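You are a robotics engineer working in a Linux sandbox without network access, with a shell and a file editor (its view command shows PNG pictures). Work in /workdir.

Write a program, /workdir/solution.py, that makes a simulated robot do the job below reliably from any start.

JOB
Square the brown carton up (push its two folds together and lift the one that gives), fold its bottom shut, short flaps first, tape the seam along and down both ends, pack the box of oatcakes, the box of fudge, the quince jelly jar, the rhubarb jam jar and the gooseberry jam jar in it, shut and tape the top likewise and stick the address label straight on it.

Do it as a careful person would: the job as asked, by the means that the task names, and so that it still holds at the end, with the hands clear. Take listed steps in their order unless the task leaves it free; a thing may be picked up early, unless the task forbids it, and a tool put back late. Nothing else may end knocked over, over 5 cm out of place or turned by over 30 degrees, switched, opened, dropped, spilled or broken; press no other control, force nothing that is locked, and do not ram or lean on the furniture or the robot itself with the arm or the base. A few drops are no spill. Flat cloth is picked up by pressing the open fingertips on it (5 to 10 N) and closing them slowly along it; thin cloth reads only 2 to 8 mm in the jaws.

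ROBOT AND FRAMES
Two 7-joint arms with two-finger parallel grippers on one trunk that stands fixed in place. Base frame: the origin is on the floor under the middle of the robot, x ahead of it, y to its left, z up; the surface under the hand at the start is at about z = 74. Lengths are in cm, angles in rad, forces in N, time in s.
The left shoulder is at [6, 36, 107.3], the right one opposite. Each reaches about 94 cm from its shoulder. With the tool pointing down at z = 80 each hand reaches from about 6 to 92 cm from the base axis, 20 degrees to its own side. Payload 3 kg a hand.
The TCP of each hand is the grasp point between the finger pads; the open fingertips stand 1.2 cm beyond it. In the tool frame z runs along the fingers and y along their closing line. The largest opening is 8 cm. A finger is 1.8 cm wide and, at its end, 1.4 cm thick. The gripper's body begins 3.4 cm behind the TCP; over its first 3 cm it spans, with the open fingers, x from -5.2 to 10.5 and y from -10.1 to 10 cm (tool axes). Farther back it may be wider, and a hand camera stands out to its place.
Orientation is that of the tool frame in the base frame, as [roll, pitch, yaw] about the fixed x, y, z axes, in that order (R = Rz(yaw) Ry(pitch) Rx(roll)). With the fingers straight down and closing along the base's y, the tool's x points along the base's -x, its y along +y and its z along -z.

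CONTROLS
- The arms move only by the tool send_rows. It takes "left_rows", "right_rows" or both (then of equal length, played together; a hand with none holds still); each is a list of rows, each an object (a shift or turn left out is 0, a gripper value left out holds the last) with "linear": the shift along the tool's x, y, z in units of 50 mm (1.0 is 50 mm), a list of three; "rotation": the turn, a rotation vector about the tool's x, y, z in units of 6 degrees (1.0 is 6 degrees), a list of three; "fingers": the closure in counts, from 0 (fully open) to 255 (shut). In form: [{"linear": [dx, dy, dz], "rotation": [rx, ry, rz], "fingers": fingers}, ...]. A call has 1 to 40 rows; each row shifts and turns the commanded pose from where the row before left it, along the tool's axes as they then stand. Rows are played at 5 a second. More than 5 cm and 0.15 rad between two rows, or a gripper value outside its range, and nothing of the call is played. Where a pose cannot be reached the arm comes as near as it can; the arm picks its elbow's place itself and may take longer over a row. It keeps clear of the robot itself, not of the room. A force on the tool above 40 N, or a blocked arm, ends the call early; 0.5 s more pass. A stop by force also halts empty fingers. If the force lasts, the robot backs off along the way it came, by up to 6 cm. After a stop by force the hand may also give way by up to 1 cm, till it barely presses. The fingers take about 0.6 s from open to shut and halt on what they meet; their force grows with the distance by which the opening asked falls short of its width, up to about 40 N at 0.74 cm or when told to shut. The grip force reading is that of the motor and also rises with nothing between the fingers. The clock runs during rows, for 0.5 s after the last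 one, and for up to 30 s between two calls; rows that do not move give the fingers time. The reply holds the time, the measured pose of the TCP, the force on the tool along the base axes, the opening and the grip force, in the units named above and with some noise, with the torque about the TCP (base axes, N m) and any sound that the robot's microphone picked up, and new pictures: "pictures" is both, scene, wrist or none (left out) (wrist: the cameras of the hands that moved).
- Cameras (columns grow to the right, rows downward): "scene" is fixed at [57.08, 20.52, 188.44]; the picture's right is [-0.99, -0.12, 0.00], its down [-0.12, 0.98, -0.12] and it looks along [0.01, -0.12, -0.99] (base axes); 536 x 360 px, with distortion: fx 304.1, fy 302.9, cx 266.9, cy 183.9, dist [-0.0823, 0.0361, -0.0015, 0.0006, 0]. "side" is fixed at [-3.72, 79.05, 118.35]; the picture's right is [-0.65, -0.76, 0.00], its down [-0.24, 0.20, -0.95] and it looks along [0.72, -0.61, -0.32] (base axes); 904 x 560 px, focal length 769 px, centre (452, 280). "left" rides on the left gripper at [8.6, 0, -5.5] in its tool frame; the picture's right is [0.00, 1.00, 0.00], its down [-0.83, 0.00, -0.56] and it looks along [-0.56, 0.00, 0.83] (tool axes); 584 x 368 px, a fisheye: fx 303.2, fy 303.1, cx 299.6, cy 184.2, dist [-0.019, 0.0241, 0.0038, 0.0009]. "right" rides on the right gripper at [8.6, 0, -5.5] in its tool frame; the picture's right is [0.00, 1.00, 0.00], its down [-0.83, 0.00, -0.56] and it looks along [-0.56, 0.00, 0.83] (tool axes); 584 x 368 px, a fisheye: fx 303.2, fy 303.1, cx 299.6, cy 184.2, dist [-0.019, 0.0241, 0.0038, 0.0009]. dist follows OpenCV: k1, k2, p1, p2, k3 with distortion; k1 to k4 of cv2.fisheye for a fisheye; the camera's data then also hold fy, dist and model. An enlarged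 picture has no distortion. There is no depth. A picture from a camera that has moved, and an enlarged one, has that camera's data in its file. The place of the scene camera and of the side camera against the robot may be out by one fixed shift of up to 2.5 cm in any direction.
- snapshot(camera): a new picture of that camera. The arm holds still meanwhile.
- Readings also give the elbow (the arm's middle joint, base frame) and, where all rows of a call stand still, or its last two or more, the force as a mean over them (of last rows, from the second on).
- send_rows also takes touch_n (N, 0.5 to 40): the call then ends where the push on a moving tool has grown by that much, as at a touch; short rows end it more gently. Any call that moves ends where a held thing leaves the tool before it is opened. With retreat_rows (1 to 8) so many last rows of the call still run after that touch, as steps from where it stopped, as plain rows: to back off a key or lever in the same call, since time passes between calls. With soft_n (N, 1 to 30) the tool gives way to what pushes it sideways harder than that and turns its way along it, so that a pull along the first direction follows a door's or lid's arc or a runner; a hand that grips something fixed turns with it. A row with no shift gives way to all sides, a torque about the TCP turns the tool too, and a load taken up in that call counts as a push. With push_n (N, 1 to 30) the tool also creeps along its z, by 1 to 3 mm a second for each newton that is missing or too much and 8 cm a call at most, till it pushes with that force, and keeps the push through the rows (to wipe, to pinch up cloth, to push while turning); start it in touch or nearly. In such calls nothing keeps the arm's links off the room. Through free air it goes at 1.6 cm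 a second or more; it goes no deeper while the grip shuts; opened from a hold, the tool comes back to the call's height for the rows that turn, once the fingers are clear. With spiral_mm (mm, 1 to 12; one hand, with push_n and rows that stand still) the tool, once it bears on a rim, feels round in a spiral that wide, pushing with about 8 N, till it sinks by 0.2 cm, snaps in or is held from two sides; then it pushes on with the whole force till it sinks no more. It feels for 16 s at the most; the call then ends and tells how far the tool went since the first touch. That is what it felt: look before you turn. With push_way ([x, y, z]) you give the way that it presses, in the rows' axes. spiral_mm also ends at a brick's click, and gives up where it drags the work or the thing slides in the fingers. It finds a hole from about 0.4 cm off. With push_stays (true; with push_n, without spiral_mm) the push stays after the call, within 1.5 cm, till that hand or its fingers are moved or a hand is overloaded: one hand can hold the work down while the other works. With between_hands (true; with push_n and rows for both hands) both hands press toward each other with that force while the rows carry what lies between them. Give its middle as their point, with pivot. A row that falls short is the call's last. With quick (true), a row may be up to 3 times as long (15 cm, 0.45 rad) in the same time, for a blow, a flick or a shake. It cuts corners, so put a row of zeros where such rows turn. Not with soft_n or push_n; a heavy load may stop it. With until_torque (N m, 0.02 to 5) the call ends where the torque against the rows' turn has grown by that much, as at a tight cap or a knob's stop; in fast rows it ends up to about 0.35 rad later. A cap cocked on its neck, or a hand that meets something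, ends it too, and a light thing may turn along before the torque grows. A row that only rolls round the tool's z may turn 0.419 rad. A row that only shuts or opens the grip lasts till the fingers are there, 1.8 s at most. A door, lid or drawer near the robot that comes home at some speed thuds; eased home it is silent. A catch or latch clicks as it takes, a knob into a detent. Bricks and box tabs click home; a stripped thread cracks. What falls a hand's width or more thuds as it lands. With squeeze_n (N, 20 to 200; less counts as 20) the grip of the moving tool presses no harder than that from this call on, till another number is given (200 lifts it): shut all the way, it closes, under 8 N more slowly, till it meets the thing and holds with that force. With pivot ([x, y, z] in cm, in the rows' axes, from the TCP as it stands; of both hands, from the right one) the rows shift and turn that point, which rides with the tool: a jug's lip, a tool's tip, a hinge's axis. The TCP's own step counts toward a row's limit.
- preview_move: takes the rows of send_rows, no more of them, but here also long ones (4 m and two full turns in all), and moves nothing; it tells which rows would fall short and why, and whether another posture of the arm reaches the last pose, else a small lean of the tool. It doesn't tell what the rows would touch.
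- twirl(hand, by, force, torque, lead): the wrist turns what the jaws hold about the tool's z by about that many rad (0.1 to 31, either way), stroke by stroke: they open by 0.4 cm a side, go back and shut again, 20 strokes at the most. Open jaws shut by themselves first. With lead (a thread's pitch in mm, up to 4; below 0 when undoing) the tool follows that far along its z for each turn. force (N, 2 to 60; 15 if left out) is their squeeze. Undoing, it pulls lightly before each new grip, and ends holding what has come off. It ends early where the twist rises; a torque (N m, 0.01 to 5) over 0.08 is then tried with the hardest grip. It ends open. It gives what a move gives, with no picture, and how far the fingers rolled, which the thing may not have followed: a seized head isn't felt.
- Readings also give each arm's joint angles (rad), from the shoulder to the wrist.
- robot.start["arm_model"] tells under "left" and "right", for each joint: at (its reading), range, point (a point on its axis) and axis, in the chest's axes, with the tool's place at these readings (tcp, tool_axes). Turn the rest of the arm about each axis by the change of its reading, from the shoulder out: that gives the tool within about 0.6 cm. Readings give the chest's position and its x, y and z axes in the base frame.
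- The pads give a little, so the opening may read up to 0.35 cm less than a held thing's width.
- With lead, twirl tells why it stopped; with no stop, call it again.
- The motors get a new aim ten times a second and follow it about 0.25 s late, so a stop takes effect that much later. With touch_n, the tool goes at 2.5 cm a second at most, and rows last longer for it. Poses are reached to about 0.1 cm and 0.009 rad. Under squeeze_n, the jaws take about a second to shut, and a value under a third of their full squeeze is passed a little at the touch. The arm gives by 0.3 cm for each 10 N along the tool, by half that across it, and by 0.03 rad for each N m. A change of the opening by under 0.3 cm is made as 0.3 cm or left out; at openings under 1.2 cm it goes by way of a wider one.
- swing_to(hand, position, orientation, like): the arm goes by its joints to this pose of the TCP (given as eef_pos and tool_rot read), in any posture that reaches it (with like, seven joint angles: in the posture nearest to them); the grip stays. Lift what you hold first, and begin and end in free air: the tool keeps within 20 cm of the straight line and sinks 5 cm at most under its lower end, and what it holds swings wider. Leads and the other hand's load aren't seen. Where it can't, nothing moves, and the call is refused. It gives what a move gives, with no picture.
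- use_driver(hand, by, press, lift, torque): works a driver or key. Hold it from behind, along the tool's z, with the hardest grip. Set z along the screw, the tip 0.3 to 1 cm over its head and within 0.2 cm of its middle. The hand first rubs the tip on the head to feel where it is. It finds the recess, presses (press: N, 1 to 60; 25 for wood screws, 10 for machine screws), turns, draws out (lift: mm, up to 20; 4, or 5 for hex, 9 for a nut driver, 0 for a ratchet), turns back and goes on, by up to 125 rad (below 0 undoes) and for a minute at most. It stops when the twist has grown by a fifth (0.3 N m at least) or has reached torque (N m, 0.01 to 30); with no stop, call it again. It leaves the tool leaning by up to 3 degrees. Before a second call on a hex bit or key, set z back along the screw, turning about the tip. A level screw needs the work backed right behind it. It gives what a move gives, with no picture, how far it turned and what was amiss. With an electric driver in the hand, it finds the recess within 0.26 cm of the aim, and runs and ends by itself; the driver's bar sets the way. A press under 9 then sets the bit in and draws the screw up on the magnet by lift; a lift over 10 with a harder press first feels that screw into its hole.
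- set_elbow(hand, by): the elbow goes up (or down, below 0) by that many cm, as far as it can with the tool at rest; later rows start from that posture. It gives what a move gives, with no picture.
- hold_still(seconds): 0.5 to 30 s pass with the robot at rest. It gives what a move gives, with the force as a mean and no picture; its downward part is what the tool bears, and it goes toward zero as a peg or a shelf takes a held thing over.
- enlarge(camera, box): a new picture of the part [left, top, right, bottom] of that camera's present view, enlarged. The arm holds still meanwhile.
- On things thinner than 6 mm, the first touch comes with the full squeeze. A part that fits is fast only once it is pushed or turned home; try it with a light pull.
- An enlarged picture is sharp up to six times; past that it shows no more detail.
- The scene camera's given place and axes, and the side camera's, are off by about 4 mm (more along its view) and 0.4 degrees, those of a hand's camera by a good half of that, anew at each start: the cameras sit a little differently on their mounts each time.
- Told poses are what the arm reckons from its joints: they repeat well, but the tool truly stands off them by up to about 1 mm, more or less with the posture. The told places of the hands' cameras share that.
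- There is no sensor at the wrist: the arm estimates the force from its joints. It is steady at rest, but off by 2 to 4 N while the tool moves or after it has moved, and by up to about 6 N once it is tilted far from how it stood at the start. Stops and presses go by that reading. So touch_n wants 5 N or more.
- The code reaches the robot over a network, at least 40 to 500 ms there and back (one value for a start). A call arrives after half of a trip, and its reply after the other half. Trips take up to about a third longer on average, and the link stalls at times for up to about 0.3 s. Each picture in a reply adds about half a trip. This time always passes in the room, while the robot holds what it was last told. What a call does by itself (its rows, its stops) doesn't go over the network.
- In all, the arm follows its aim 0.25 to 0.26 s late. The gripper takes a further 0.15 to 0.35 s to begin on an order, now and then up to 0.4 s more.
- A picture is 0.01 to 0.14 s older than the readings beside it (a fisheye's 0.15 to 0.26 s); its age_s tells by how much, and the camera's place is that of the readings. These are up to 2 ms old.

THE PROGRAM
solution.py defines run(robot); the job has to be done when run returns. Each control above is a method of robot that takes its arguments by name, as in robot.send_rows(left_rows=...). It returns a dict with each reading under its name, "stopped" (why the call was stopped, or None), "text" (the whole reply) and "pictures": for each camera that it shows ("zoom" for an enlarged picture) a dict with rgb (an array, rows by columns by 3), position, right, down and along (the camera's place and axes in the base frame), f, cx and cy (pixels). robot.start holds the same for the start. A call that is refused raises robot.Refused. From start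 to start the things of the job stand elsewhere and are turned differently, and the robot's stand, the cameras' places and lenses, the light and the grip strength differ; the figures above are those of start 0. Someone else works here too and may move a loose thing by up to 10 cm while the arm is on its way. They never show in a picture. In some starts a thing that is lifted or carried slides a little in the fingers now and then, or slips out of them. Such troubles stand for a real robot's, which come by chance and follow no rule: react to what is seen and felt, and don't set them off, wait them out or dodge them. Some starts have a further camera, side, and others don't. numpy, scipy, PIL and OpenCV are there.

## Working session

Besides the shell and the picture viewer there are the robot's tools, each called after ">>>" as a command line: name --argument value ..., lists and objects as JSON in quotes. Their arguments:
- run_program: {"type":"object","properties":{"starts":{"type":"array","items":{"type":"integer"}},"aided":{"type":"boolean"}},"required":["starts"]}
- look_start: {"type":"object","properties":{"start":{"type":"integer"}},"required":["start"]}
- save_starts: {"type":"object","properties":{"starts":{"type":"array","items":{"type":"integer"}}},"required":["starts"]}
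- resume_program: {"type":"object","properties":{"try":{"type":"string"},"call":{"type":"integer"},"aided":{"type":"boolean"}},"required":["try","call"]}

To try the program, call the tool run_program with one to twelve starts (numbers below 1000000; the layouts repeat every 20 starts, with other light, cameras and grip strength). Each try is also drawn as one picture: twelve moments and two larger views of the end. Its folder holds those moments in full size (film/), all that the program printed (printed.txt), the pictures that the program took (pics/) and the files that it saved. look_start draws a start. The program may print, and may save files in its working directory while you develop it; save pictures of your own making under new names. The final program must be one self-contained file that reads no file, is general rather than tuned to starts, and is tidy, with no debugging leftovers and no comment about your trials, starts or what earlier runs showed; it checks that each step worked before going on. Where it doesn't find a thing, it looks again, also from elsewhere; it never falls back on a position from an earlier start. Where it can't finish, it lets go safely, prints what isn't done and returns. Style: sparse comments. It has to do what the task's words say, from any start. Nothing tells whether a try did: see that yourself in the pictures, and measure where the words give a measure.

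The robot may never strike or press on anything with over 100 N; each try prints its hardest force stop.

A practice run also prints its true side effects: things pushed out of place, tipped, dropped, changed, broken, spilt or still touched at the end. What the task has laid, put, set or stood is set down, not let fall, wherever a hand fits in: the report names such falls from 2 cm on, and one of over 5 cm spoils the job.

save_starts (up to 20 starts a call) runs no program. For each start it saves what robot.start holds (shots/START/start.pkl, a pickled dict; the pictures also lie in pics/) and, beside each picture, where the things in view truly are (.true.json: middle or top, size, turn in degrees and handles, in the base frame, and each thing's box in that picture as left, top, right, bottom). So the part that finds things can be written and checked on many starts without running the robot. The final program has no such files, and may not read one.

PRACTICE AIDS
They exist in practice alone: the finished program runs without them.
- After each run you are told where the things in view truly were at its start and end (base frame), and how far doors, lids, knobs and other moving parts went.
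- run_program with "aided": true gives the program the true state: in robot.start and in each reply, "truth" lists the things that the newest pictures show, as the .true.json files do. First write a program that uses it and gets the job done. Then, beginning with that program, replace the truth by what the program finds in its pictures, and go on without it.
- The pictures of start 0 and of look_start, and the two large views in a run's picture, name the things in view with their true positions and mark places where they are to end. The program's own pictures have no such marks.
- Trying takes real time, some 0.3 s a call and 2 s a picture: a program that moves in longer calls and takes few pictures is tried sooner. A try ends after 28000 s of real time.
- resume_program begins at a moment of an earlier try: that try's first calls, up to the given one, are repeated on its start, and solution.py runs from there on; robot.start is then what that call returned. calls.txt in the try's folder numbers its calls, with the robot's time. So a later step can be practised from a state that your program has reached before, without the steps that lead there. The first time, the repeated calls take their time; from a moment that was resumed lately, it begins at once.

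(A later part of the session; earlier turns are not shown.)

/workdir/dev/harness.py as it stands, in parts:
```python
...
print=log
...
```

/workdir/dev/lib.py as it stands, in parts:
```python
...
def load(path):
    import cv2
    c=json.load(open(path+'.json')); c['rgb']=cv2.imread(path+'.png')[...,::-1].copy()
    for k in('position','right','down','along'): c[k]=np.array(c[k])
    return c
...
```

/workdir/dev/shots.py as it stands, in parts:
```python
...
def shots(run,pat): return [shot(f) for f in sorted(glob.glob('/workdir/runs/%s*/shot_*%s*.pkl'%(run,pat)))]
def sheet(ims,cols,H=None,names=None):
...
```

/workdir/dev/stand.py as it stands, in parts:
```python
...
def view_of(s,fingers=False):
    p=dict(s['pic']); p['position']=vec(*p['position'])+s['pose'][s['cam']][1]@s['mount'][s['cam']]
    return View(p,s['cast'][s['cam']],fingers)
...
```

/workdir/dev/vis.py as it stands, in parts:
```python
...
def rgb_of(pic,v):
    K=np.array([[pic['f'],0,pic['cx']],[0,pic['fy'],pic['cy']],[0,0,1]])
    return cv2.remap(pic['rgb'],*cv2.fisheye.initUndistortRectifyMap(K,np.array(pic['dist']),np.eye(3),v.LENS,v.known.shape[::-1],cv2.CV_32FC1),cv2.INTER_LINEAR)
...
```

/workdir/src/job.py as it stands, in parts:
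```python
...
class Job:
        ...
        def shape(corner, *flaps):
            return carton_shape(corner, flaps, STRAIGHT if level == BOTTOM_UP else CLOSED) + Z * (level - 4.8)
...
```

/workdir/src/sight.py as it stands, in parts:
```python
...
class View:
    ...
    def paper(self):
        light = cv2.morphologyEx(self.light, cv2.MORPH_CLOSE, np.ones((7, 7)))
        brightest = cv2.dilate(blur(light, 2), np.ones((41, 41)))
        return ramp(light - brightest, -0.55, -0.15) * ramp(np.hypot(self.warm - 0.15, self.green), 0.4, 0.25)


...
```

```bash
cd /workdir && cat dev/harness.py dev/build.py dev/smoke.py dev/brief.sh dev/whole.py dev/shots.py dev/stand.py; ls runs | tail -20
```

```text
import re,sys,os,pickle,traceback,time
np.set_printoptions(precision=2,suppress=True,linewidth=170)
LOG=open('log.txt','w',buffering=1)
def log(*a): LOG.write(' '.join(map(str,a))+'\n')
START=int(os.getcwd().split('start')[-1].split('_')[0]) if 'start' in os.getcwd() else 0
MODELS=pickle.load(open('/workdir/shots/%d/start.pkl'%(START%20),'rb'))['arm_model']
TRUTH={}; NOW={}; VERBOSE=[True]
def _truth(r):
    if r.get('truth'):
        NOW.clear(); NOW.update({t['name']:t for t in r['truth']}); TRUTH.update(NOW)
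def words(r): return [l[:150] for l in r.get('text','').split('\n') if l and not l.startswith(('left_','right_','chest','time_s','truth','stops so','right joints','left joints'))]
def tstr():
    c=NOW.get('brown carton',{})
    return '%s %s/%s '%(c.get('centre'),c.get('yaw'),c.get('tilt'))+' '.join('%s=%.0f'%(''.join(w[0] for w in n.split()[2:4]).replace('bw','Bw'),t['now']) for n,t in sorted(NOW.items()) if 'now' in t)
_note=Arms.note; LAST={}; NCALL=[0]
def note(self,r):
    old=self.state; _note(self,r); _truth(r); NCALL[0]+=1
    f=[x for x in traceback.extract_stack()[:-1] if x.name not in ('move','go','grip','swing','note','<lambda>','both')][-1]
    s='#%d %s:%d t=%.0f'%(CALLS[0],f.name,f.lineno,r['time_s'])
    for h in SIDE:
        if np.abs(vec(*r[h+'_eef_pos'])-old[h+"_eef_pos"]).max()>.15 or abs(r[h+'_width']-old[h+'_width'])>.1:
            q=vec(*r[h+'_joint angles']); ch=self.chains[h]; m=np.minimum(q-ch.low,ch.high-q)
            s+=' %s%s F%s w%.2f'%(h[0].upper(),np.round(r[h+'_eef_pos'],1),np.round(r[h+'_ft_force']).astype(int),r[h+'_width'])+(' j%d:%.2f'%(m.argmin()+1,m.min()) if m.min()<.12 else '')+(' q3=%.1f'%q[2] if abs(q[2])>1 else '')
    t=re.sub(r" (bb|fb|lb|rb)=90| Bw=93| [lr]w=87| ..=-?[01]\b","",tstr()) if NOW else ""
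    if t!=LAST.get('t'): s+=' | '+t; LAST['t']=t
    s=re.sub(r" (bb|fb|lb|rb)=90| Bw=93| [lr]w=87","",s)
    if VERBOSE[0] or words(r): log(s,*words(r))
    return r
Arms.note=note
def zoom(robot,c,p,size):
    import json
    cam=json.load(open('/workdir/shots/%d/pics/000_%s.json'%(START%20,c))); H,W=cv2.imread('/workdir/shots/%d/pics/000_%s.png'%(START%20,c)).shape[:2]
    d=vec(*p)-cam['position']; z=d@cam['along']; u=cam['cx']+cam['f']*(d@cam['right'])/z; v=cam['cy']+cam['f']*(d@cam['down'])/z; r=cam['f']*size/z/2
    _truth(robot.enlarge(camera=c,box=[int(b) for b in (max(0,u-r*W/H),max(0,v-r),min(W,u+r*W/H),min(H,v+r))]))
print=log
def run(robot):
    robot=Proxy(robot)
    _truth(robot.start)
    try: trial(robot)
    except Exception as e: log('FAILED',repr(e)[:200],[(x.name,x.lineno) for x in traceback.extract_tb(e.__traceback__)][2:])
def cam_pose(target,dist,along,up):
    a=unit(along); Rt=frame(a,up)@frame(vec(-0.56,0,0.83),X).T
    return target-a*dist-Rt@vec(8.6,0,-5.5),Rt,None
SHOTS=[]
def keep(tag,cam,r,**extra):
    _truth(r); pic=dict(r['pictures'][cam if cam in r['pictures'] else 'zoom']); pic['rgb']=cv2.imencode('.png',pic['rgb'])[1]
    pickle.dump(dict(tag=tag,cam=cam,pic=pic,now=dict(NOW),all=dict(TRUTH),**extra),open('shot_%03d_%s_%s.pkl'%(len(SHOTS),tag,cam),'wb')); SHOTS.append(tag)

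CALLS=[0]; JOB=[None]
class Proxy:
    def __init__(self,robot): self._r=robot; self.start=dict(robot.start,arm_model=MODELS)
    def __getattr__(self,name):
        a=getattr(self._r,name)
        if name in ('start','Refused') or not callable(a): return a
        def call(**k):
            try: r=a(**k)
            except self._r.Refused as e:
                CALLS[0]+=1; log('#%d REFUSED'%CALLS[0],name,str(e)[:120]); raise
            CALLS[0]+=1
            if name=='snapshot':
                j=JOB[0]; f=[x.name for x in traceback.extract_stack()[:-1] if x.name not in ('look','<lambda>','<listcomp>','see','see_logged','see_flaps')][-1]
                keep('%04d_%s'%(CALLS[0],f),k['camera'],r,centre=j.centre,heading=j.heading,corner=j.corner,mount=dict(j.mount),cast=dict(j.cast),pose={h:j.arms.pose(h) for h in SIDE})
            return r
        return call
def true_carton(job):
    t=NOW.get('brown carton')
    return t and (t['centre'],t['yaw'],t['tilt'])
_see=Job.see
def see_logged(self,*a,**k):
    before=(*self.centre[:2],self.heading); t0=time.process_time(); del FITS[:]
    try: r=_see(self,*a,**k)
    finally: txt=' '.join('[%.0f %.3f %.2f]'%(f.merit,f.bare,f.around) for f in FITS)
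    log('SEE',vec(*before),'->',vec(*self.centre[:2],self.heading),r[0],np.round(r[1]),txt,'cpu %.1f'%(time.process_time()-t0),'| true',tstr() if NOW else '')
    return r
Job.see=see_logged
_let=Job.let_go
def let_logged(self):
    e=sys.exc_info()[1]; log('RETRY',repr(e)[:130],[(x.name,x.lineno) for x in traceback.extract_tb(e.__traceback__) if x.name not in('go','move','<lambda>','persist')] if e else '',' '.join('[%.0f %.3f %.2f]'%(f.merit,f.bare,f.around) for f in FITS[-6:])); _let(self)
Job.let_go=let_logged
_hold=Job.see_hold
def hold_logged(self):
    r=_hold(self); t=NOW.get('red tape gun'); x=''
    if t:
        p,R=self.arms.pose('right'); c=R.T@(vec(*t['centre'])-p); h=R.T@(vec(*t['handles'][0])-p)
        x='true pivot %.1f centre %s'%(math.degrees(math.atan2(c[2]-h[2],h[0]-c[0])),c)
    log('HOLD',r,self.hold[0]-GUN_GRIP,'pivot %.1f'%math.degrees(math.asin(self.hold[1][0,2])),x,'grip',self.arms.state['right_grasp_force']); return r
Job.see_hold=hold_logged
FITS=[]; _measure=Fit.measure
def measure(self): _measure(self); FITS.append(self); del FITS[:-8]
Fit.measure=measure
TRAIL=[]; STEP=[0]; _rows=Arms.rows
def rows_logged(self,*a):
    rows,trail=_rows(self,*a); j=JOB[0]
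    f=[x.name for x in traceback.extract_stack()[:-1] if x.name not in ('move','go','grip','swing','<lambda>','both')][-1]
    if j: TRAIL.append((STEP[0],f,j.centre,j.heading,trail))
    return rows,trail
Arms.rows=rows_logged
def items_now(): return {k.split()[-1 if 'box' in k else 0][:4]:(*v['centre'],v['yaw'],v['tilt']) for k,v in NOW.items() if 'box of' in k or ' jar' in k}
_put=Job.put_in
def put_logged(self,item,*a):
    _put(self,item,*a)
    if TRUTH:
        _truth(self.arms.robot._r.snapshot(camera='scene')); CALLS[0]+=1
        log('PUT',item.name,{k:(*np.round(rot(Z,-self.heading)@(vec(*v[:3])-self.centre),1).tolist(),round(wrap(v[3]-self.heading,90)),v[4]) for k,v in items_now().items() if abs(v[1]-self.centre[1])<12})
Job.put_in=put_logged
def save_state(job,tag):
    pickle.dump(TRAIL,open('trail.pkl','wb'))
    d={k:v for k,v in job.__dict__.items() if k not in ('arms','items','put_back')}
    d['items']=[{k:v for k,v in i.__dict__.items() if k!='tint'} for i in job.items]; d['aim']=job.arms.aim
    pickle.dump(d,open('state_%04d_%s.pkl'%(CALLS[0],tag),'wb'))
def load_state(job,run,call):
    import glob
    d=pickle.load(open(glob.glob('/workdir/runs/%s*/state_%04d_*.pkl'%(run,call))[0],'rb'))
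    for i,v in zip(job.items,d.pop('items')): i.__dict__.update(v)
    job.arms.aim=d.pop('aim'); job.__dict__.update(d); CALLS[0]=call
def whole(robot,first=0,last=99,resume=None):
    job=JOB[0]=Job(robot)
    if resume: load_state(job,*resume)
    for k,(name,step) in list(enumerate(job.steps()))[first:last]:
        save_state(job,str(k)); log('=== STEP',k,name,'call',CALLS[0],'t=%.0f'%job.arms.state['time_s'])
        STEP[0]=k; job.persist(step,4)
        if k<2: log('edge',job.edge,'gun',job.gun,'label',job.label,'items',[i.pose for i in job.items],'mount',job.mount)
        if k==3: log('spot',job.spot)
    save_state(job,'end'); log('=== END call',CALLS[0],'t=%.0f'%job.arms.state['time_s'])
    return job
def gun_in_hand(job,robot,tag=''):
    _truth(robot.snapshot(camera='right')); t=NOW.get('red tape gun')
    if not t: return log('GUN unseen')
    p,R=job.arms.pose('right'); c=R.T@(vec(*t['centre'])-p); h=R.T@(vec(*t['handles'][0])-p)
    log('GUN',tag,'centre',c,'handle',h,'pivot %.1f'%math.degrees(math.atan2(c[2]-h[2],h[0]-c[0])),'w',job.arms.width('right'),job.arms.state['right_grasp_force'])
import sys,os
# usage: build.py [tail]   -> solution.py
parts=[open('/workdir/src/%s.py'%n).read().rstrip()+'\n' for n in ('core','sight','job') if os.path.exists('/workdir/src/%s.py'%n)]
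s='\n\n'.join(parts)
if len(sys.argv)>1: s+='\n\n'+open('/workdir/dev/harness.py').read()+'\n'+open(sys.argv[1]).read()
open('/workdir/solution.py','w').write(s)
compile(s,'solution.py','exec')
# runs solution.py (dev build) on a fake robot: catches typos; pictures are replayed from run 055_start22
import os,sys,pickle,glob,numpy as np,cv2
from scipy.spatial.transform import Rotation as R
os.makedirs('/tmp/smoke_start22',exist_ok=True); os.chdir('/tmp/smoke_start22'); os.system('rm -f *')
G={'__name__':'sol'}; exec(compile(open('/workdir/solution.py').read(),'solution.py','exec'),G)
SH=[pickle.load(open(f,'rb')) for f in sorted(glob.glob('/workdir/runs/055_start22/shot_*.pkl'))]
class Fake:
    class Refused(Exception): pass
    def __init__(s):
        s.start=pickle.load(open('/workdir/shots/2/start.pkl','rb')); s.s={k:v for k,v in s.start.items() if k!='pictures'}; s.s.update(stopped=None,text=''); s.n=0
    def r(s,dt,text=''): s.s['time_s']+=dt; return dict(s.s,text=text)
    def send_rows(s,**k):
        import traceback; st=[x.name for x in traceback.extract_stack()]
        for h in ('left','right'):
            p=np.array(s.s[h+'_eef_pos']); r=R.from_euler('xyz',s.s[h+'_tool_rot'])
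            for row in k.get(h+'_rows',[]):
                assert np.linalg.norm(row['linear'])<=1.001 and np.linalg.norm(row['rotation'])*np.radians(6)<=0.1501
                p=p+r.apply(np.array(row['linear'])*5); r=r*R.from_rotvec(np.array(row['rotation'])*np.radians(6)); n=len(k[h+'_rows'])
                if 'fingers' in row:
                    w=8*(1-row['fingers']/255)
                    if w<0.1: w=2.2 if any('gun' in x for x in st) else 4.0 if 'pick' in st else 0.32 if any('stand_' in x for x in st) else 0
                    s.s[h+'_width']=w
            s.s[h+'_eef_pos']=list(p); s.s[h+'_tool_rot']=list(r.as_euler('xyz'))
        return s.r(n/5+.7,'heard: rip, snap' if 'tape' in st else '')
    def swing_to(s,hand,position,orientation,like): s.s[hand+'_eef_pos']=position; s.s[hand+'_tool_rot']=orientation; return s.r(2.5)
    def hold_still(s,seconds): return s.r(seconds)
    def snapshot(s,camera):
        if s.n<14 and SH[s.n]['cam']==camera: d=SH[s.n]; s.n+=1
        else: d=[x for x in SH[2:4] if x['cam']==camera][0]
        p=dict(d['pic']); p['rgb']=cv2.imdecode(p['rgb'],1); return dict(s.r(.2),pictures={camera:p})
J=G['Job']; see=J.see; SEQ={}
def fake_see(self,*states,hands=None):
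    import traceback; st=[x.name for x in traceback.extract_stack()]
    for x in states: x[0](*x[1][0])
    if getattr(self.arms.robot,'_r',self.arms.robot).n<14: return see(self,*states)
    f=[x for x in st if x in('square_up','stand_bottom_up','shut','check_shut','taped','turn_over','pack','put_in','label_carton')][-1]; n=SEQ[f]=SEQ.get(f,-1)+1
    k=min(n,1) if f=='stand_bottom_up' else int(n!=1) if f=='turn_over' else 0
    forms=states[k][1]; m=n%2 if f in('shut','pack') else 3 if f=='square_up' else 0
    return k,np.array(forms[min(m,len(forms)-1)],float)
J.see=fake_see
G['handle_in_grip']=lambda *a:(np.array([-1.,0,0]),0.)
G['run'](Fake())
if os.path.exists('log.txt'): os.system("grep -E '===|FAILED|RETRY' log.txt | cut -c1-400 | tail -%s"%(sys.argv[1] if len(sys.argv)>1 else 2))
#!/bin/bash
# usage: brief.sh RUN [pattern]
for d in /workdir/runs/$1*; do echo "--- $(basename $d)"; grep -E "${2:-^PUT|^tape|^HOLD|^RETRY|=== END|spot|stopped in|REFUSED|FAILED|thud|left the tool|^not done}" $d/log.txt | grep -v "changed by as much" | cut -c1-${3:-210}; done
def trial(robot): whole(robot)
import pickle,glob,cv2,numpy as np,os
def shot(f):
    d=pickle.load(open(f,'rb')); d['pic']['rgb']=cv2.imdecode(d['pic']['rgb'],1); d['file']=f; return d
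def shots(run,pat): return [shot(f) for f in sorted(glob.glob('/workdir/runs/%s*/shot_*%s*.pkl'%(run,pat)))]
def sheet(ims,cols,H=None,names=None):
    if os.path.exists('/tmp/m.png'): os.remove('/tmp/m.png')
    out=[]
    for k,i in enumerate(ims):
        if i.ndim==2: i=cv2.cvtColor(np.clip(i,0,255).astype(np.uint8),cv2.COLOR_GRAY2RGB)
        i=cv2.cvtColor(np.ascontiguousarray(i),cv2.COLOR_RGB2BGR)
        if H: i=cv2.resize(i,(int(i.shape[1]*H/i.shape[0]),H),interpolation=cv2.INTER_AREA)
        if names: cv2.putText(i,str(names[k]),(4,14),0,0.5,(0,255,255),1)
        out.append(i)
    rows=[np.hstack(out[k:k+cols]) for k in range(0,len(out),cols)]; W=max(r.shape[1] for r in rows)
    cv2.imwrite('/tmp/m.png',np.vstack([np.pad(r,((0,0),(0,W-r.shape[1]),(0,0))) for r in rows]))
def name(d): return d['file'].split('/')[-2][4:].replace('start','')+' '+d['tag']
exec(open('/workdir/dev/vis.py').read())
def true_standing(s):
    A=s['all']; t=A['brown carton']; lw=None
    for n,f in (('left wall',0),('right wall',0),('back wall',1)):
        k='brown carton '+n
        if k in s['now']: lw=180-s['now'][k]['now'] if f else s['now'][k]['now']
    if lw is None: lw=A['brown carton left wall']['now']
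    up=t['centre'][2]<82; h=wrap(t['yaw'],180); corner=180-lw if up else lw
    c=vec(*t['centre'][:2],0)-0.175*way(h+90)-7*way(h+corner)
    return vec(*c[:2],h,corner),(83.8 if up else 90.7)
def view_of(s,fingers=False):
    p=dict(s['pic']); p['position']=vec(*p['position'])+s['pose'][s['cam']][1]@s['mount'][s['cam']]
    return View(p,s['cast'][s['cam']],fingers)
def groups(S):
    G=[]
    for s in S:
        n=int(s['tag'][:4])
        if G and G[-1][-1]['file'].split('/')[-2]==s['file'].split('/')[-2] and int(G[-1][-1]['tag'][:4])==n-1: G[-1].append(s)
        else: G.append([s])
    return G
058_start23
058_start30
058_start35
059_start30
060_start10
060_start15
060_start20
060_start30
061_start30
062_start30
063_start23
063_start30
063_start34
064_start30
064_start34
064_start39
065_start34
066_start34
067_start34
068_start34
```

View /workdir/start0/pics/000_scene.png

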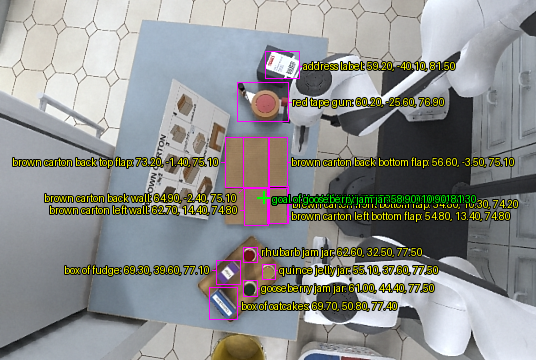

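```bash
cd /workdir && ls runs/064_start34 | grep -v shot_ | head -30; cat dev/vis.py; grep -il "someone\|was moved\|nudg" runs/*/*.txt runs/*/*.json 2>/dev/null | head; ls runs/064_start30 | grep -E "pick|put_in" | head -40
```

```text
calls.txt
film
film.png
log.txt
pics
printed.txt
solution.py
state_0000_0.pkl
state_0008_1.pkl
state_0016_2.pkl
state_0050_3.pkl
state_0069_4.pkl
state_0162_5.pkl
state_0192_6.pkl
state_0305_7.pkl
state_0428_8.pkl
trail.pkl
import sys,time; sys.path.insert(0,'/workdir/dev')
from shots import *
exec(open('/workdir/src/core.py').read()); exec(open('/workdir/src/sight.py').read())
np.set_printoptions(precision=2,suppress=True,linewidth=190)
def rgb_of(pic,v):
    K=np.array([[pic['f'],0,pic['cx']],[0,pic['fy'],pic['cy']],[0,0,1]])
    return cv2.remap(pic['rgb'],*cv2.fisheye.initUndistortRectifyMap(K,np.array(pic['dist']),np.eye(3),v.LENS,v.known.shape[::-1],cv2.CV_32FC1),cv2.INTER_LINEAR)
def draw(im,v,solids,col=(0,255,0)):
    m,part=v.outline(solids); e=(cv2.dilate(m,np.ones((3,3)))-m)>0; im[part][e]=col; return im
def bystart(run,pat=''):
    D={}
    for s in shots(run,pat): D.setdefault(int(name(s).split()[0]),[]).append(s)
    return D
shot_039_0202_pick_left.pkl
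shot_040_0204_pick_left.pkl
shot_041_0209_put_in_right.pkl
shot_042_0221_put_in_left.pkl
shot_043_0225_pick_left.pkl
shot_044_0227_pick_left.pkl
shot_045_0232_put_in_right.pkl
shot_046_0242_pick_left.pkl
shot_047_0245_pick_left.pkl
shot_048_0248_pick_left.pkl
shot_049_0250_pick_left.pkl
shot_050_0255_put_in_right.pkl
shot_051_0265_pick_left.pkl
shot_052_0268_pick_left.pkl
shot_053_0271_pick_left.pkl
shot_054_0273_pick_left.pkl
shot_055_0278_put_in_right.pkl
shot_058_0293_pick_left.pkl
shot_059_0296_pick_left.pkl
shot_060_0299_pick_left.pkl
shot_061_0301_pick_left.pkl
shot_062_0306_put_in_right.pkl
shot_063_0316_pick_left.pkl
shot_064_0319_pick_left.pkl
shot_065_0322_pick_left.pkl
shot_066_0324_pick_left.pkl
shot_067_0329_put_in_right.pkl
shot_068_0339_pick_left.pkl
shot_069_0342_pick_left.pkl
shot_070_0345_pick_left.pkl
shot_071_0347_pick_left.pkl
shot_072_0352_put_in_right.pkl
shot_075_0367_pick_left.pkl
shot_076_0370_pick_left.pkl
shot_077_0373_pick_left.pkl
shot_078_0375_pick_left.pkl
shot_079_0380_put_in_right.pkl
shot_080_0390_pick_left.pkl
shot_081_0393_pick_left.pkl
shot_082_0396_pick_left.pkl
```

```bash
cd /workdir && cat > /tmp/a.py <<'E'
exec(open('/workdir/dev/stand.py').read())
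S=shots('064_start30','')
S=[s for s in S if s['tag'][:4] in ('0202','0204','0221','0225','0227','0242')]
ims=[]
for s in S:
    v=view_of(s,True); im=rgb_of(s['pic'],v).copy()
    for k,L,H in (('box of oatcakes',10,6),('box of fudge',7.5,5.5)):
        t=s['now'].get(k)
        if t: 
            print(s['tag'],k,t['centre'],t['yaw'],t['size'] if 'size' in t else '')
    ims.append(im)
sheet(ims,3,260,[s['tag'] for s in S])
E
python3 /tmp/a.py
```

```text
0202_pick box of oatcakes [65.4, 41.2, 77.4] -73.0 [10.0, 4.0, 6.0]
0202_pick box of fudge [59.1, 31.9, 77.1] -73.0 [4.0, 7.5, 5.5]
0204_pick box of oatcakes [65.4, 41.2, 77.4] -73.0 [10.0, 4.0, 6.0]
0204_pick box of fudge [59.1, 31.9, 77.1] -73.0 [4.0, 7.5, 5.5]
0221_put_in box of oatcakes [52.7, -1.5, 77.7] 179.0 [10.0, 4.0, 6.0]
0221_put_in box of fudge [59.1, 31.9, 77.1] -73.0 [4.0, 7.5, 5.5]
0225_pick box of oatcakes [52.7, -1.5, 77.7] 179.0 [10.0, 4.0, 6.0]
0225_pick box of fudge [59.1, 31.9, 77.1] -73.0 [4.0, 7.5, 5.5]
0227_pick box of oatcakes [52.7, -1.5, 77.7] 179.0 [10.0, 4.0, 6.0]
0227_pick box of fudge [59.1, 31.9, 77.1] -73.0 [4.0, 7.5, 5.5]
0242_pick box of oatcakes [52.6, -1.5, 77.7] 179.0 [10.0, 4.0, 6.0]
0242_pick box of fudge [59.0, 32.0, 77.1] -72.0 [4.0, 7.5, 5.5]
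```

View /tmp/m.png

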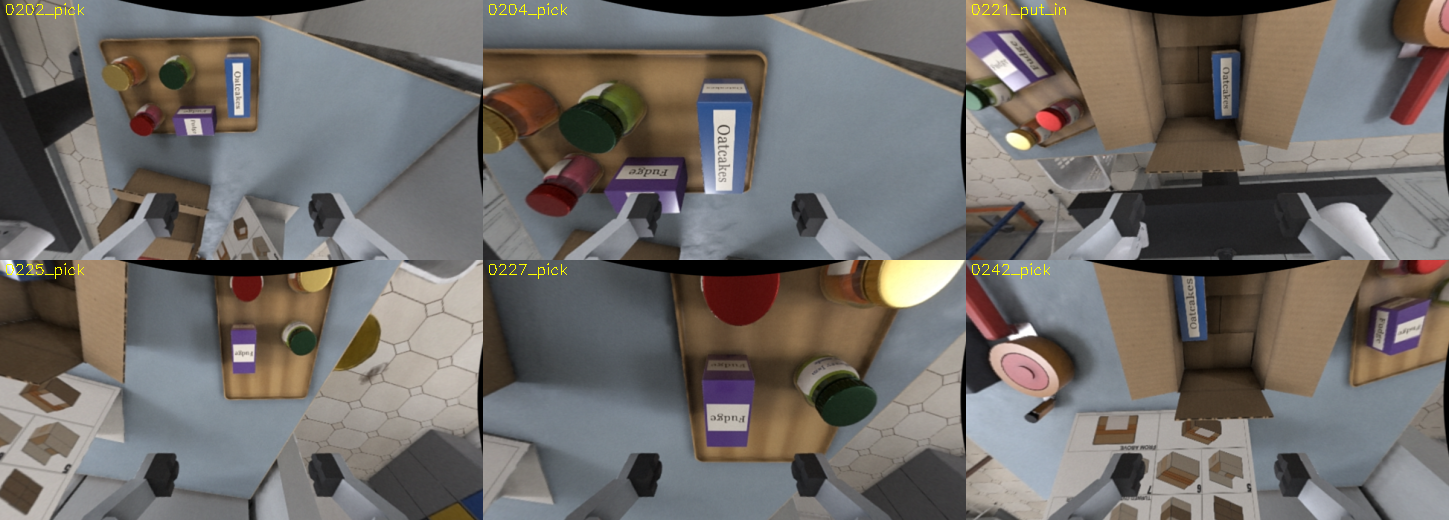

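```bash
cd /workdir && python3 - <<'E'
import json
d=json.load(open('shots/0/pics/000_scene.true.json'))
for t in (d if isinstance(d,list) else d.get('things',d)):
    print({k:v for k,v in t.items() if k!='box'})
E
grep -A60 "STEP 8" runs/064_start34/log.txt | cut -c1-200 | head -70; ls runs/064_start34 | grep -E "label" | head
```

```text
{'name': 'brown carton', 'centre': [63.1, 11.4, 74.2], 'size': [20.0, 9.6, 0.4], 'yaw': -83.0, 'tilt': 0, 'foot_top_z': [74.0, 74.3]}
{'name': 'box of oatcakes', 'centre': [69.7, 50.8, 77.4], 'size': [10.0, 4.0, 6.0], 'yaw': -41.0, 'tilt': 0, 'foot_top_z': [74.4, 80.4]}
{'name': 'brown carton inside', 'top': [58.9, 10.9, 81.3], 'size': [18.8, 12.8], 'yaw': -83.0}
{'name': 'box of fudge', 'centre': [69.3, 39.6, 77.1], 'size': [4.0, 7.5, 5.5], 'yaw': -41.0, 'tilt': 0, 'foot_top_z': [74.4, 79.9]}
{'name': 'quince jelly jar', 'centre': [55.1, 37.6, 77.5], 'size': [4.8, 4.8, 6.2], 'yaw': -41.0, 'tilt': 0, 'foot_top_z': [74.4, 80.6]}
{'name': 'rhubarb jam jar', 'centre': [62.6, 32.5, 77.5], 'size': [4.8, 4.8, 6.2], 'yaw': -41.0, 'tilt': 0, 'foot_top_z': [74.4, 80.6]}
{'name': 'gooseberry jam jar', 'centre': [61.0, 44.4, 77.5], 'size': [4.8, 4.8, 6.2], 'yaw': -41.0, 'tilt': 0, 'foot_top_z': [74.4, 80.6]}
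{'name': 'address label', 'centre': [59.2, -40.1, 81.5], 'size': [7.6, 11.4, 0.0], 'yaw': -104.0, 'tilt': 0, 'foot_top_z': [81.4, 81.6]}
{'name': 'brown carton back bottom flap', 'centre': [56.6, -3.5, 75.1], 'handles': [[54.3, -7.1, 75.1]], 'moves': 'turns', 'axis': [0.13, -0.99, 0.0], 'pivot': [60.1, -3.1, 75.1], 'now': 0.0, 'shut_open': [90.0, 0.0]}
{'name': 'brown carton right bottom flap', 'centre': [57.4, -6.5, 74.4], 'handles': [[54.4, -4.6, 74.3]], 'moves': 'turns', 'axis': [-0.13, 0.99, -0.03], 'pivot': [60.9, -6.0, 74.4], 'now': -0.0, 'shut_open': [90.0, 0.0]}
{'name': 'brown carton back wall', 'centre': [64.9, -2.4, 75.1], 'moves': 'turns', 'axis': [-0.99, -0.13, 0.0], 'pivot': [66.2, -12.4, 74.9], 'now': 178.0, 'shut_open': [90.0, 0.0]}
{'name': 'red tape gun', 'centre': [60.2, -25.6, 76.9], 'size': [30.7, 12.5, 5.8], 'yaw': 0.0, 'tilt': 0, 'foot_top_z': [74.0, 79.8], 'handles': [[50.8, -27.2, 76.9]]}
{'name': 'brown carton front bottom flap', 'centre': [54.8, 10.3, 74.2], 'handles': [[51.7, 13.2, 74.2]], 'moves': 'turns', 'axis': [-0.13, 0.99, 0.0], 'pivot': [58.3, 10.8, 74.2], 'now': 0.0, 'shut_open': [90.0, 0.0]}
{'name': 'brown carton left bottom flap', 'centre': [54.8, 13.4, 74.8], 'handles': [[52.4, 10.8, 74.9]], 'moves': 'turns', 'axis': [0.13, -0.99, 0.03], 'pivot': [58.3, 13.8, 74.8], 'now': 0.0, 'shut_open': [90.0, 0.0]}
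{'name': 'brown carton back top flap', 'centre': [73.2, -1.4, 75.1], 'handles': [[75.9, -1.0, 75.1]], 'moves': 'turns', 'axis': [-0.13, 0.99, 0.0], 'pivot': [69.7, -1.8, 75.1], 'now': 0.0, 'shut_open': [90.0, 0.0]}
{'name': 'brown carton left wall', 'centre': [62.7, 14.4, 74.8], 'moves': 'turns', 'axis': [-0.99, -0.13, 0.0], 'pivot': [63.6, 7.5, 74.9], 'now': 2.0, 'shut_open': [90.0, 0.0]}
=== STEP 8 sticking the label on call 428 t=766
#429 take_label:1329 t=769 R[ 48.7 -44.2 104. ] F[1 2 3] w8.0
#431 take_label:1338 t=770 R[ 48.8 -44.4 104.7] F[0 2 1] w8.0
#432 take_label:1339 t=776 R[ 42.  -44.6  82.3] F[2 0 1] w3.6 q3=-1.9
#433 take_label:1340 t=777 R[ 44.7 -44.5  82.3] F[0 1 1] w3.6 q3=-2.0
#434 take_label:1341 t=779 R[ 44.9 -44.5  84.8] F[1 1 0] w0.0 q3=-1.9
#435 take_label:1342 t=780
#436 take_label:1343 t=783 R[ 48.3 -44.4  96.8] F[-1  0 -1] w0.0 q3=-1.2
#437 take_label:1344 t=785 R[ 50.6 -44.4 104.8] F[0 1 0] w0.0 q3=-1.1
#439 stick_label:1354 t=787 R[ 48.5   3.2 106.2] F[ 3 -1  2] w0.0
#440 stick_label:1355 t=789 R[48.5  3.1 96.3] F[0 0 2] w0.0
#441 stick_label:1356 t=794 R[43.4  3.6 87.5] F[0 0 4] w0.0
#442 stick_label:1357 t=796 R[43.4  3.5 86.4] F[ 1 -1  4] w0.0 stopped in row 5 (right hand): the force on the tool changed by as much as was asked; the commanded pose now lies on the row's line, as f
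#443 stick_label:1358 t=797 R[43.4  3.5 86.4] F[ 1 -1  3] w1.2
#444 stick_label:1359 t=799 R[40.9  3.7 86.7] F[2 0 1] w1.2
#445 stick_label:1360 t=801 R[38.   4.  94.7] F[0 0 2] w1.2
#446 stick_label:1362 t=804 R[ 47.6   3.2 106. ] F[0 1 0] w1.2
#447 stick_label:1363 t=806 R[47.6  3.3 88.2] F[1 1 3] w0.0
#448 stick_label:1366 t=809
#449 stick_label:1366 t=812 R[47.4  0.9 88.3] F[1 1 0] w0.0
#450 stick_label:1366 t=815 R[47.8  5.7 88.3] F[0 1 1] w0.0
#451 stick_label:1366 t=818 R[47.6  3.3 88.3] F[ 0  1 -1] w3.6
#452 stick_label:1366 t=820 R[47.4  0.9 88.3] F[1 2 0] w3.6
#453 stick_label:1366 t=824 R[47.8  5.7 88.2] F[0 0 0] w3.6
#454 stick_label:1366 t=826 R[47.6  3.3 88.3] F[1 0 0] w7.6
#455 stick_label:1366 t=829 R[47.4  0.9 88.2] F[1 0 0] w7.6
#456 stick_label:1366 t=832 R[47.8  5.6 88.2] F[0 0 1] w7.6
#457 stick_label:1367 t=834 R[ 47.8   5.6 103.2] F[0 1 0] w7.6
#458 ready:634 t=835 R[ 47.8   5.6 105.9] F[-1  1  1] w7.6
#459 ready:636 t=836 L[ 48.8  19.2 114. ] F[ 0  0 -2] w8.0
#460 ready:636 t=837 R[ 46.9  -6.8 114. ] F[1 2 0] w7.6
RETRY Trouble('the carton is not as it should be') [('label_carton', 1374), ('see_flaps', 771), ('see_logged', 1466), ('see', 759)] [313 0.034 0.08] [312 0.034 0.09]
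#463 take_label:1329 t=841 R[ 48.8 -44.4 104. ] F[1 2 2] w7.6
RETRY Trouble('the label was not found') [('label_carton', 1370), ('take_label', 1332)] [313 0.034 0.08] [312 0.034 0.09] [15 0.885 0.73]
#465 let_go:668 t=842 R[ 48.8 -44.3 109. ] F[ 1 -1  1] w7.6
#466 take_label:1329 t=843 R[ 48.8 -44.3 104. ] F[1 0 3] w7.6
RETRY Trouble('the label was not found') [('label_carton', 1370), ('take_label', 1332)] [313 0.034 0.08] [312 0.034 0.09] [15 0.885 0.73] [18 0.851 0.78]
#468 let_go:668 t=845 R[ 48.8 -44.3 109. ] F[0 1 2] w7.6
#469 take_label:1329 t=846 R[ 48.8 -44.4 104. ] F[2 0 3] w7.6
FAILED Trouble('the label was not found') [('whole', 1516), ('persist', 677), ('label_carton', 1370), ('take_label', 1332)]
shot_077_0430_take_label_right.pkl
shot_078_0438_label_carton_right.pkl
shot_079_0461_label_carton_left.pkl
shot_080_0462_label_carton_right.pkl
shot_081_0464_take_label_right.pkl
shot_082_0467_take_label_right.pkl
shot_083_0470_take_label_right.pkl
```

```bash
cd /workdir && cat > /tmp/a.py <<'E'
exec(open('/workdir/dev/stand.py').read())
S=shots('064_start34','label')[:5]
ims=[]
for s in S:
    v=view_of(s,True); im=rgb_of(s['pic'],v).copy(); ims.append(im)
    print(s['tag'],s['now'].get('address label'),s['centre'],s['heading'])
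ims.append(view_of(S[1],True).paper()*255)
sheet(ims,3,260,[s['tag'] for s in S]+['paper'])
E
python3 /tmp/a.py
```

```text
0430_take_label {'name': 'address label', 'centre': [48.9, -44.3, 81.5], 'size': [7.6, 11.4, 0.0], 'yaw': -90.0, 'tilt': 0, 'foot_top_z': [81.4, 81.6]} [47.81  6.22  0.  ] -4.267498864746542
0438_label_carton {'name': 'address label', 'centre': [51.0, -44.2, 99.6], 'size': [7.6, 11.4, 0.0], 'yaw': -90.0, 'tilt': 86, 'foot_top_z': [93.9, 105.3]} [47.81  6.22  0.  ] -4.267498864746542
0461_label_carton {'name': 'address label', 'centre': [47.5, 3.3, 84.0], 'size': [7.6, 11.4, 0.0], 'yaw': -94.0, 'tilt': 0, 'foot_top_z': [83.9, 84.0]} [47.81  6.22  0.  ] -4.267498864746542
0462_label_carton {'name': 'address label', 'centre': [47.5, 3.3, 84.0], 'size': [7.6, 11.4, 0.0], 'yaw': -94.0, 'tilt': 0, 'foot_top_z': [83.9, 84.0]} [47.81  6.22  0.  ] -4.267498864746542
0464_take_label {'name': 'address label', 'centre': [47.5, 3.3, 84.0], 'size': [7.6, 11.4, 0.0], 'yaw': -94.0, 'tilt': 0, 'foot_top_z': [83.9, 84.0]} [47.81  6.22  0.  ] -4.267498864746542
```

View /tmp/m.png

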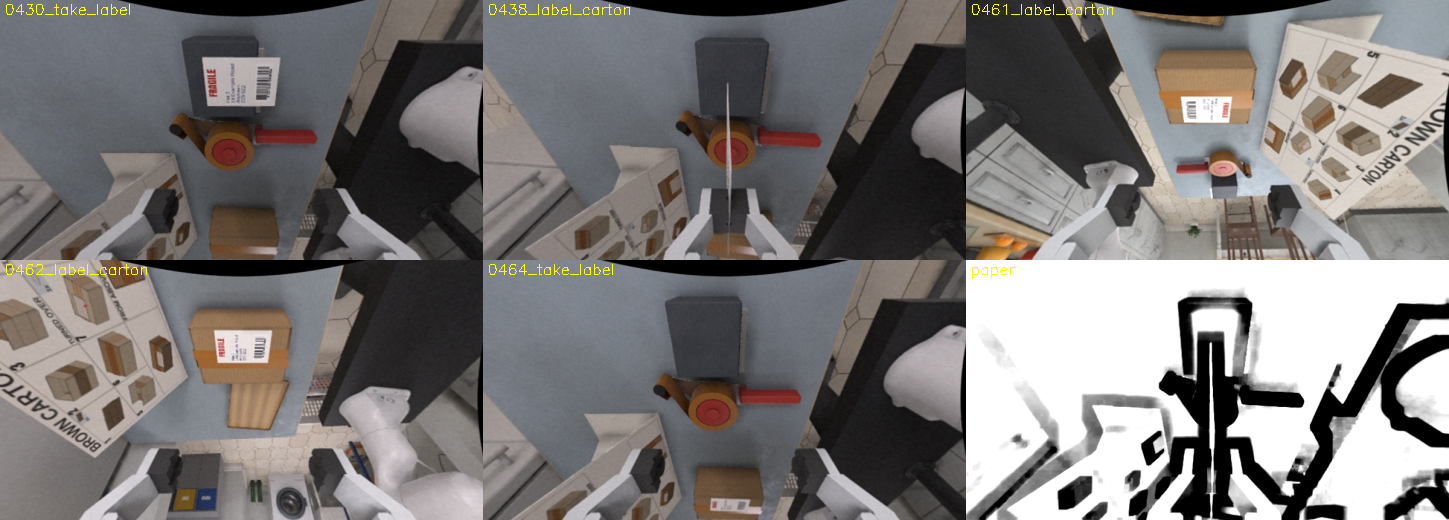

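```bash
cd /workdir && cat > /tmp/a.py <<'E'
exec(open('/workdir/dev/stand.py').read())
import glob
fs=sorted(glob.glob('/workdir/runs/*/pics/*zoom*.png'))
print(len(fs)); print(fs[:12])
s=shots('064_start34','0462')[0]
im=s['pic']['rgb']; 
sheet([cv2.resize(im[0:330,0:300],None,fx=2.5,fy=2.5,interpolation=cv2.INTER_CUBIC)],1)
E
python3 /tmp/a.py
```

```text
148
['/workdir/runs/002_start0/pics/001_zoom.png', '/workdir/runs/002_start0/pics/002_zoom.png', '/workdir/runs/002_start0/pics/003_zoom.png', '/workdir/runs/002_start0/pics/004_zoom.png', '/workdir/runs/003_start0/pics/003_zoom.png', '/workdir/runs/003_start0/pics/005_zoom.png', '/workdir/runs/003_start0/pics/007_zoom.png', '/workdir/runs/003_start0/pics/011_zoom.png', '/workdir/runs/004_start16/pics/009_zoom.png', '/workdir/runs/004_start16/pics/012_zoom.png', '/workdir/runs/004_start16/pics/017_zoom.png', '/workdir/runs/004_start16/pics/022_zoom.png']
```

View /tmp/m.png

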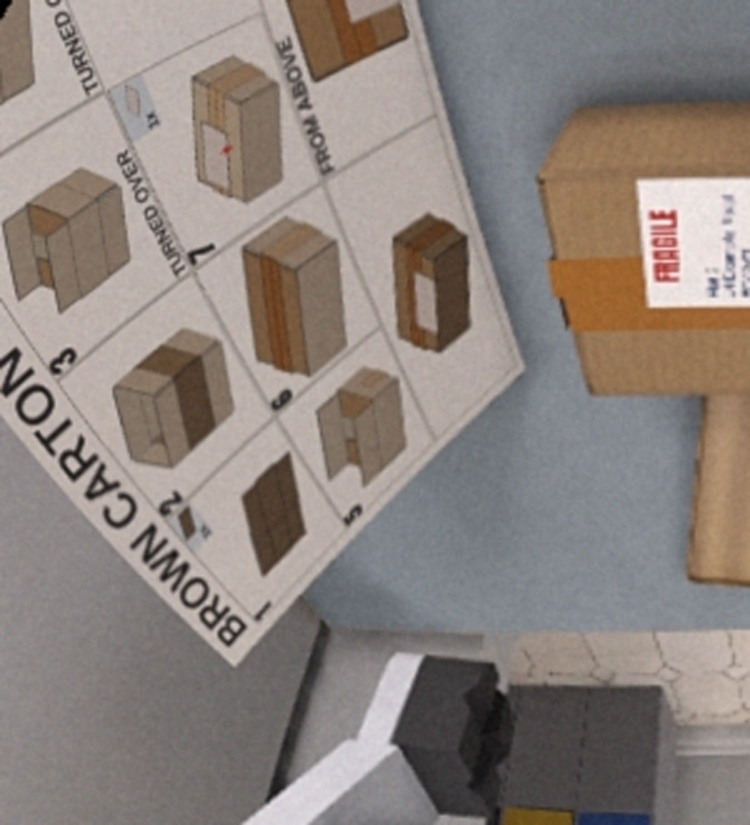

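```bash
cd /workdir && cat > /tmp/a.py <<'E'
exec(open('/workdir/dev/stand.py').read())
import glob
fs=sorted(glob.glob('/workdir/runs/00[23]*/pics/*zoom*.png'))
ims=[cv2.cvtColor(cv2.imread(f),cv2.COLOR_BGR2RGB) for f in fs]
sheet(ims,4,230,[f[-30:] for f in fs])
E
python3 /tmp/a.py
```

```text
(no output)
```

View /tmp/m.png

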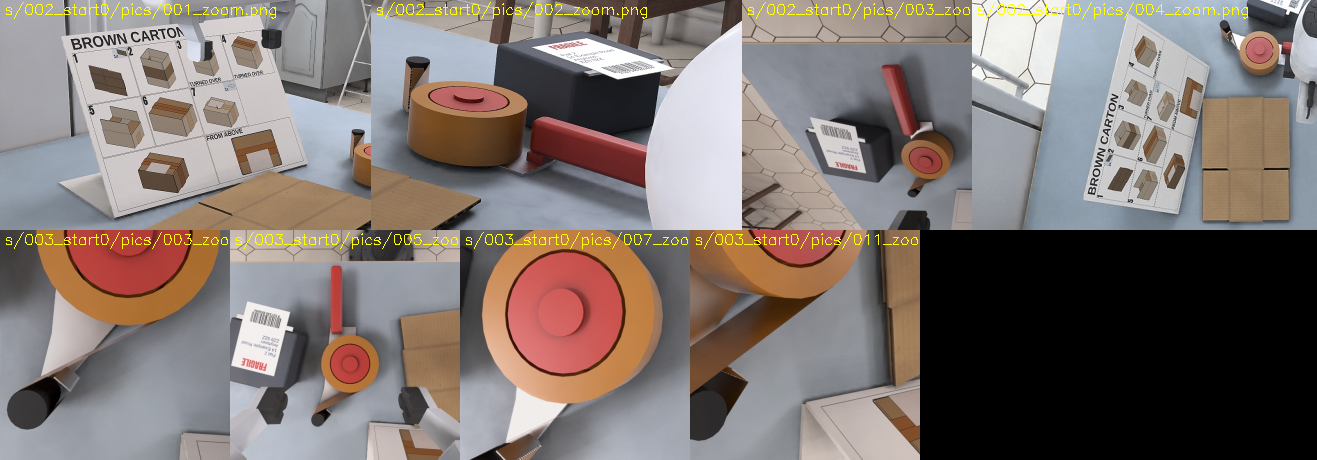

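```bash
cd /workdir && cat > /tmp/a.py <<'E'
import cv2,numpy as np
im=cv2.imread('/workdir/runs/002_start0/pics/001_zoom.png'); H,W=im.shape[:2]; print(im.shape)
s=H/230
src=np.float32([[205,135],[296,124],[311,165],[213,183]])*s
M=cv2.getPerspectiveTransform(src,np.float32([[0,0],[640,0],[640,360],[0,360]]))
cv2.imwrite('/tmp/m.png',cv2.warpPerspective(im,M,(640,360),flags=cv2.INTER_CUBIC))
E
python3 /tmp/a.py
```

```text
(560, 904, 3)
```

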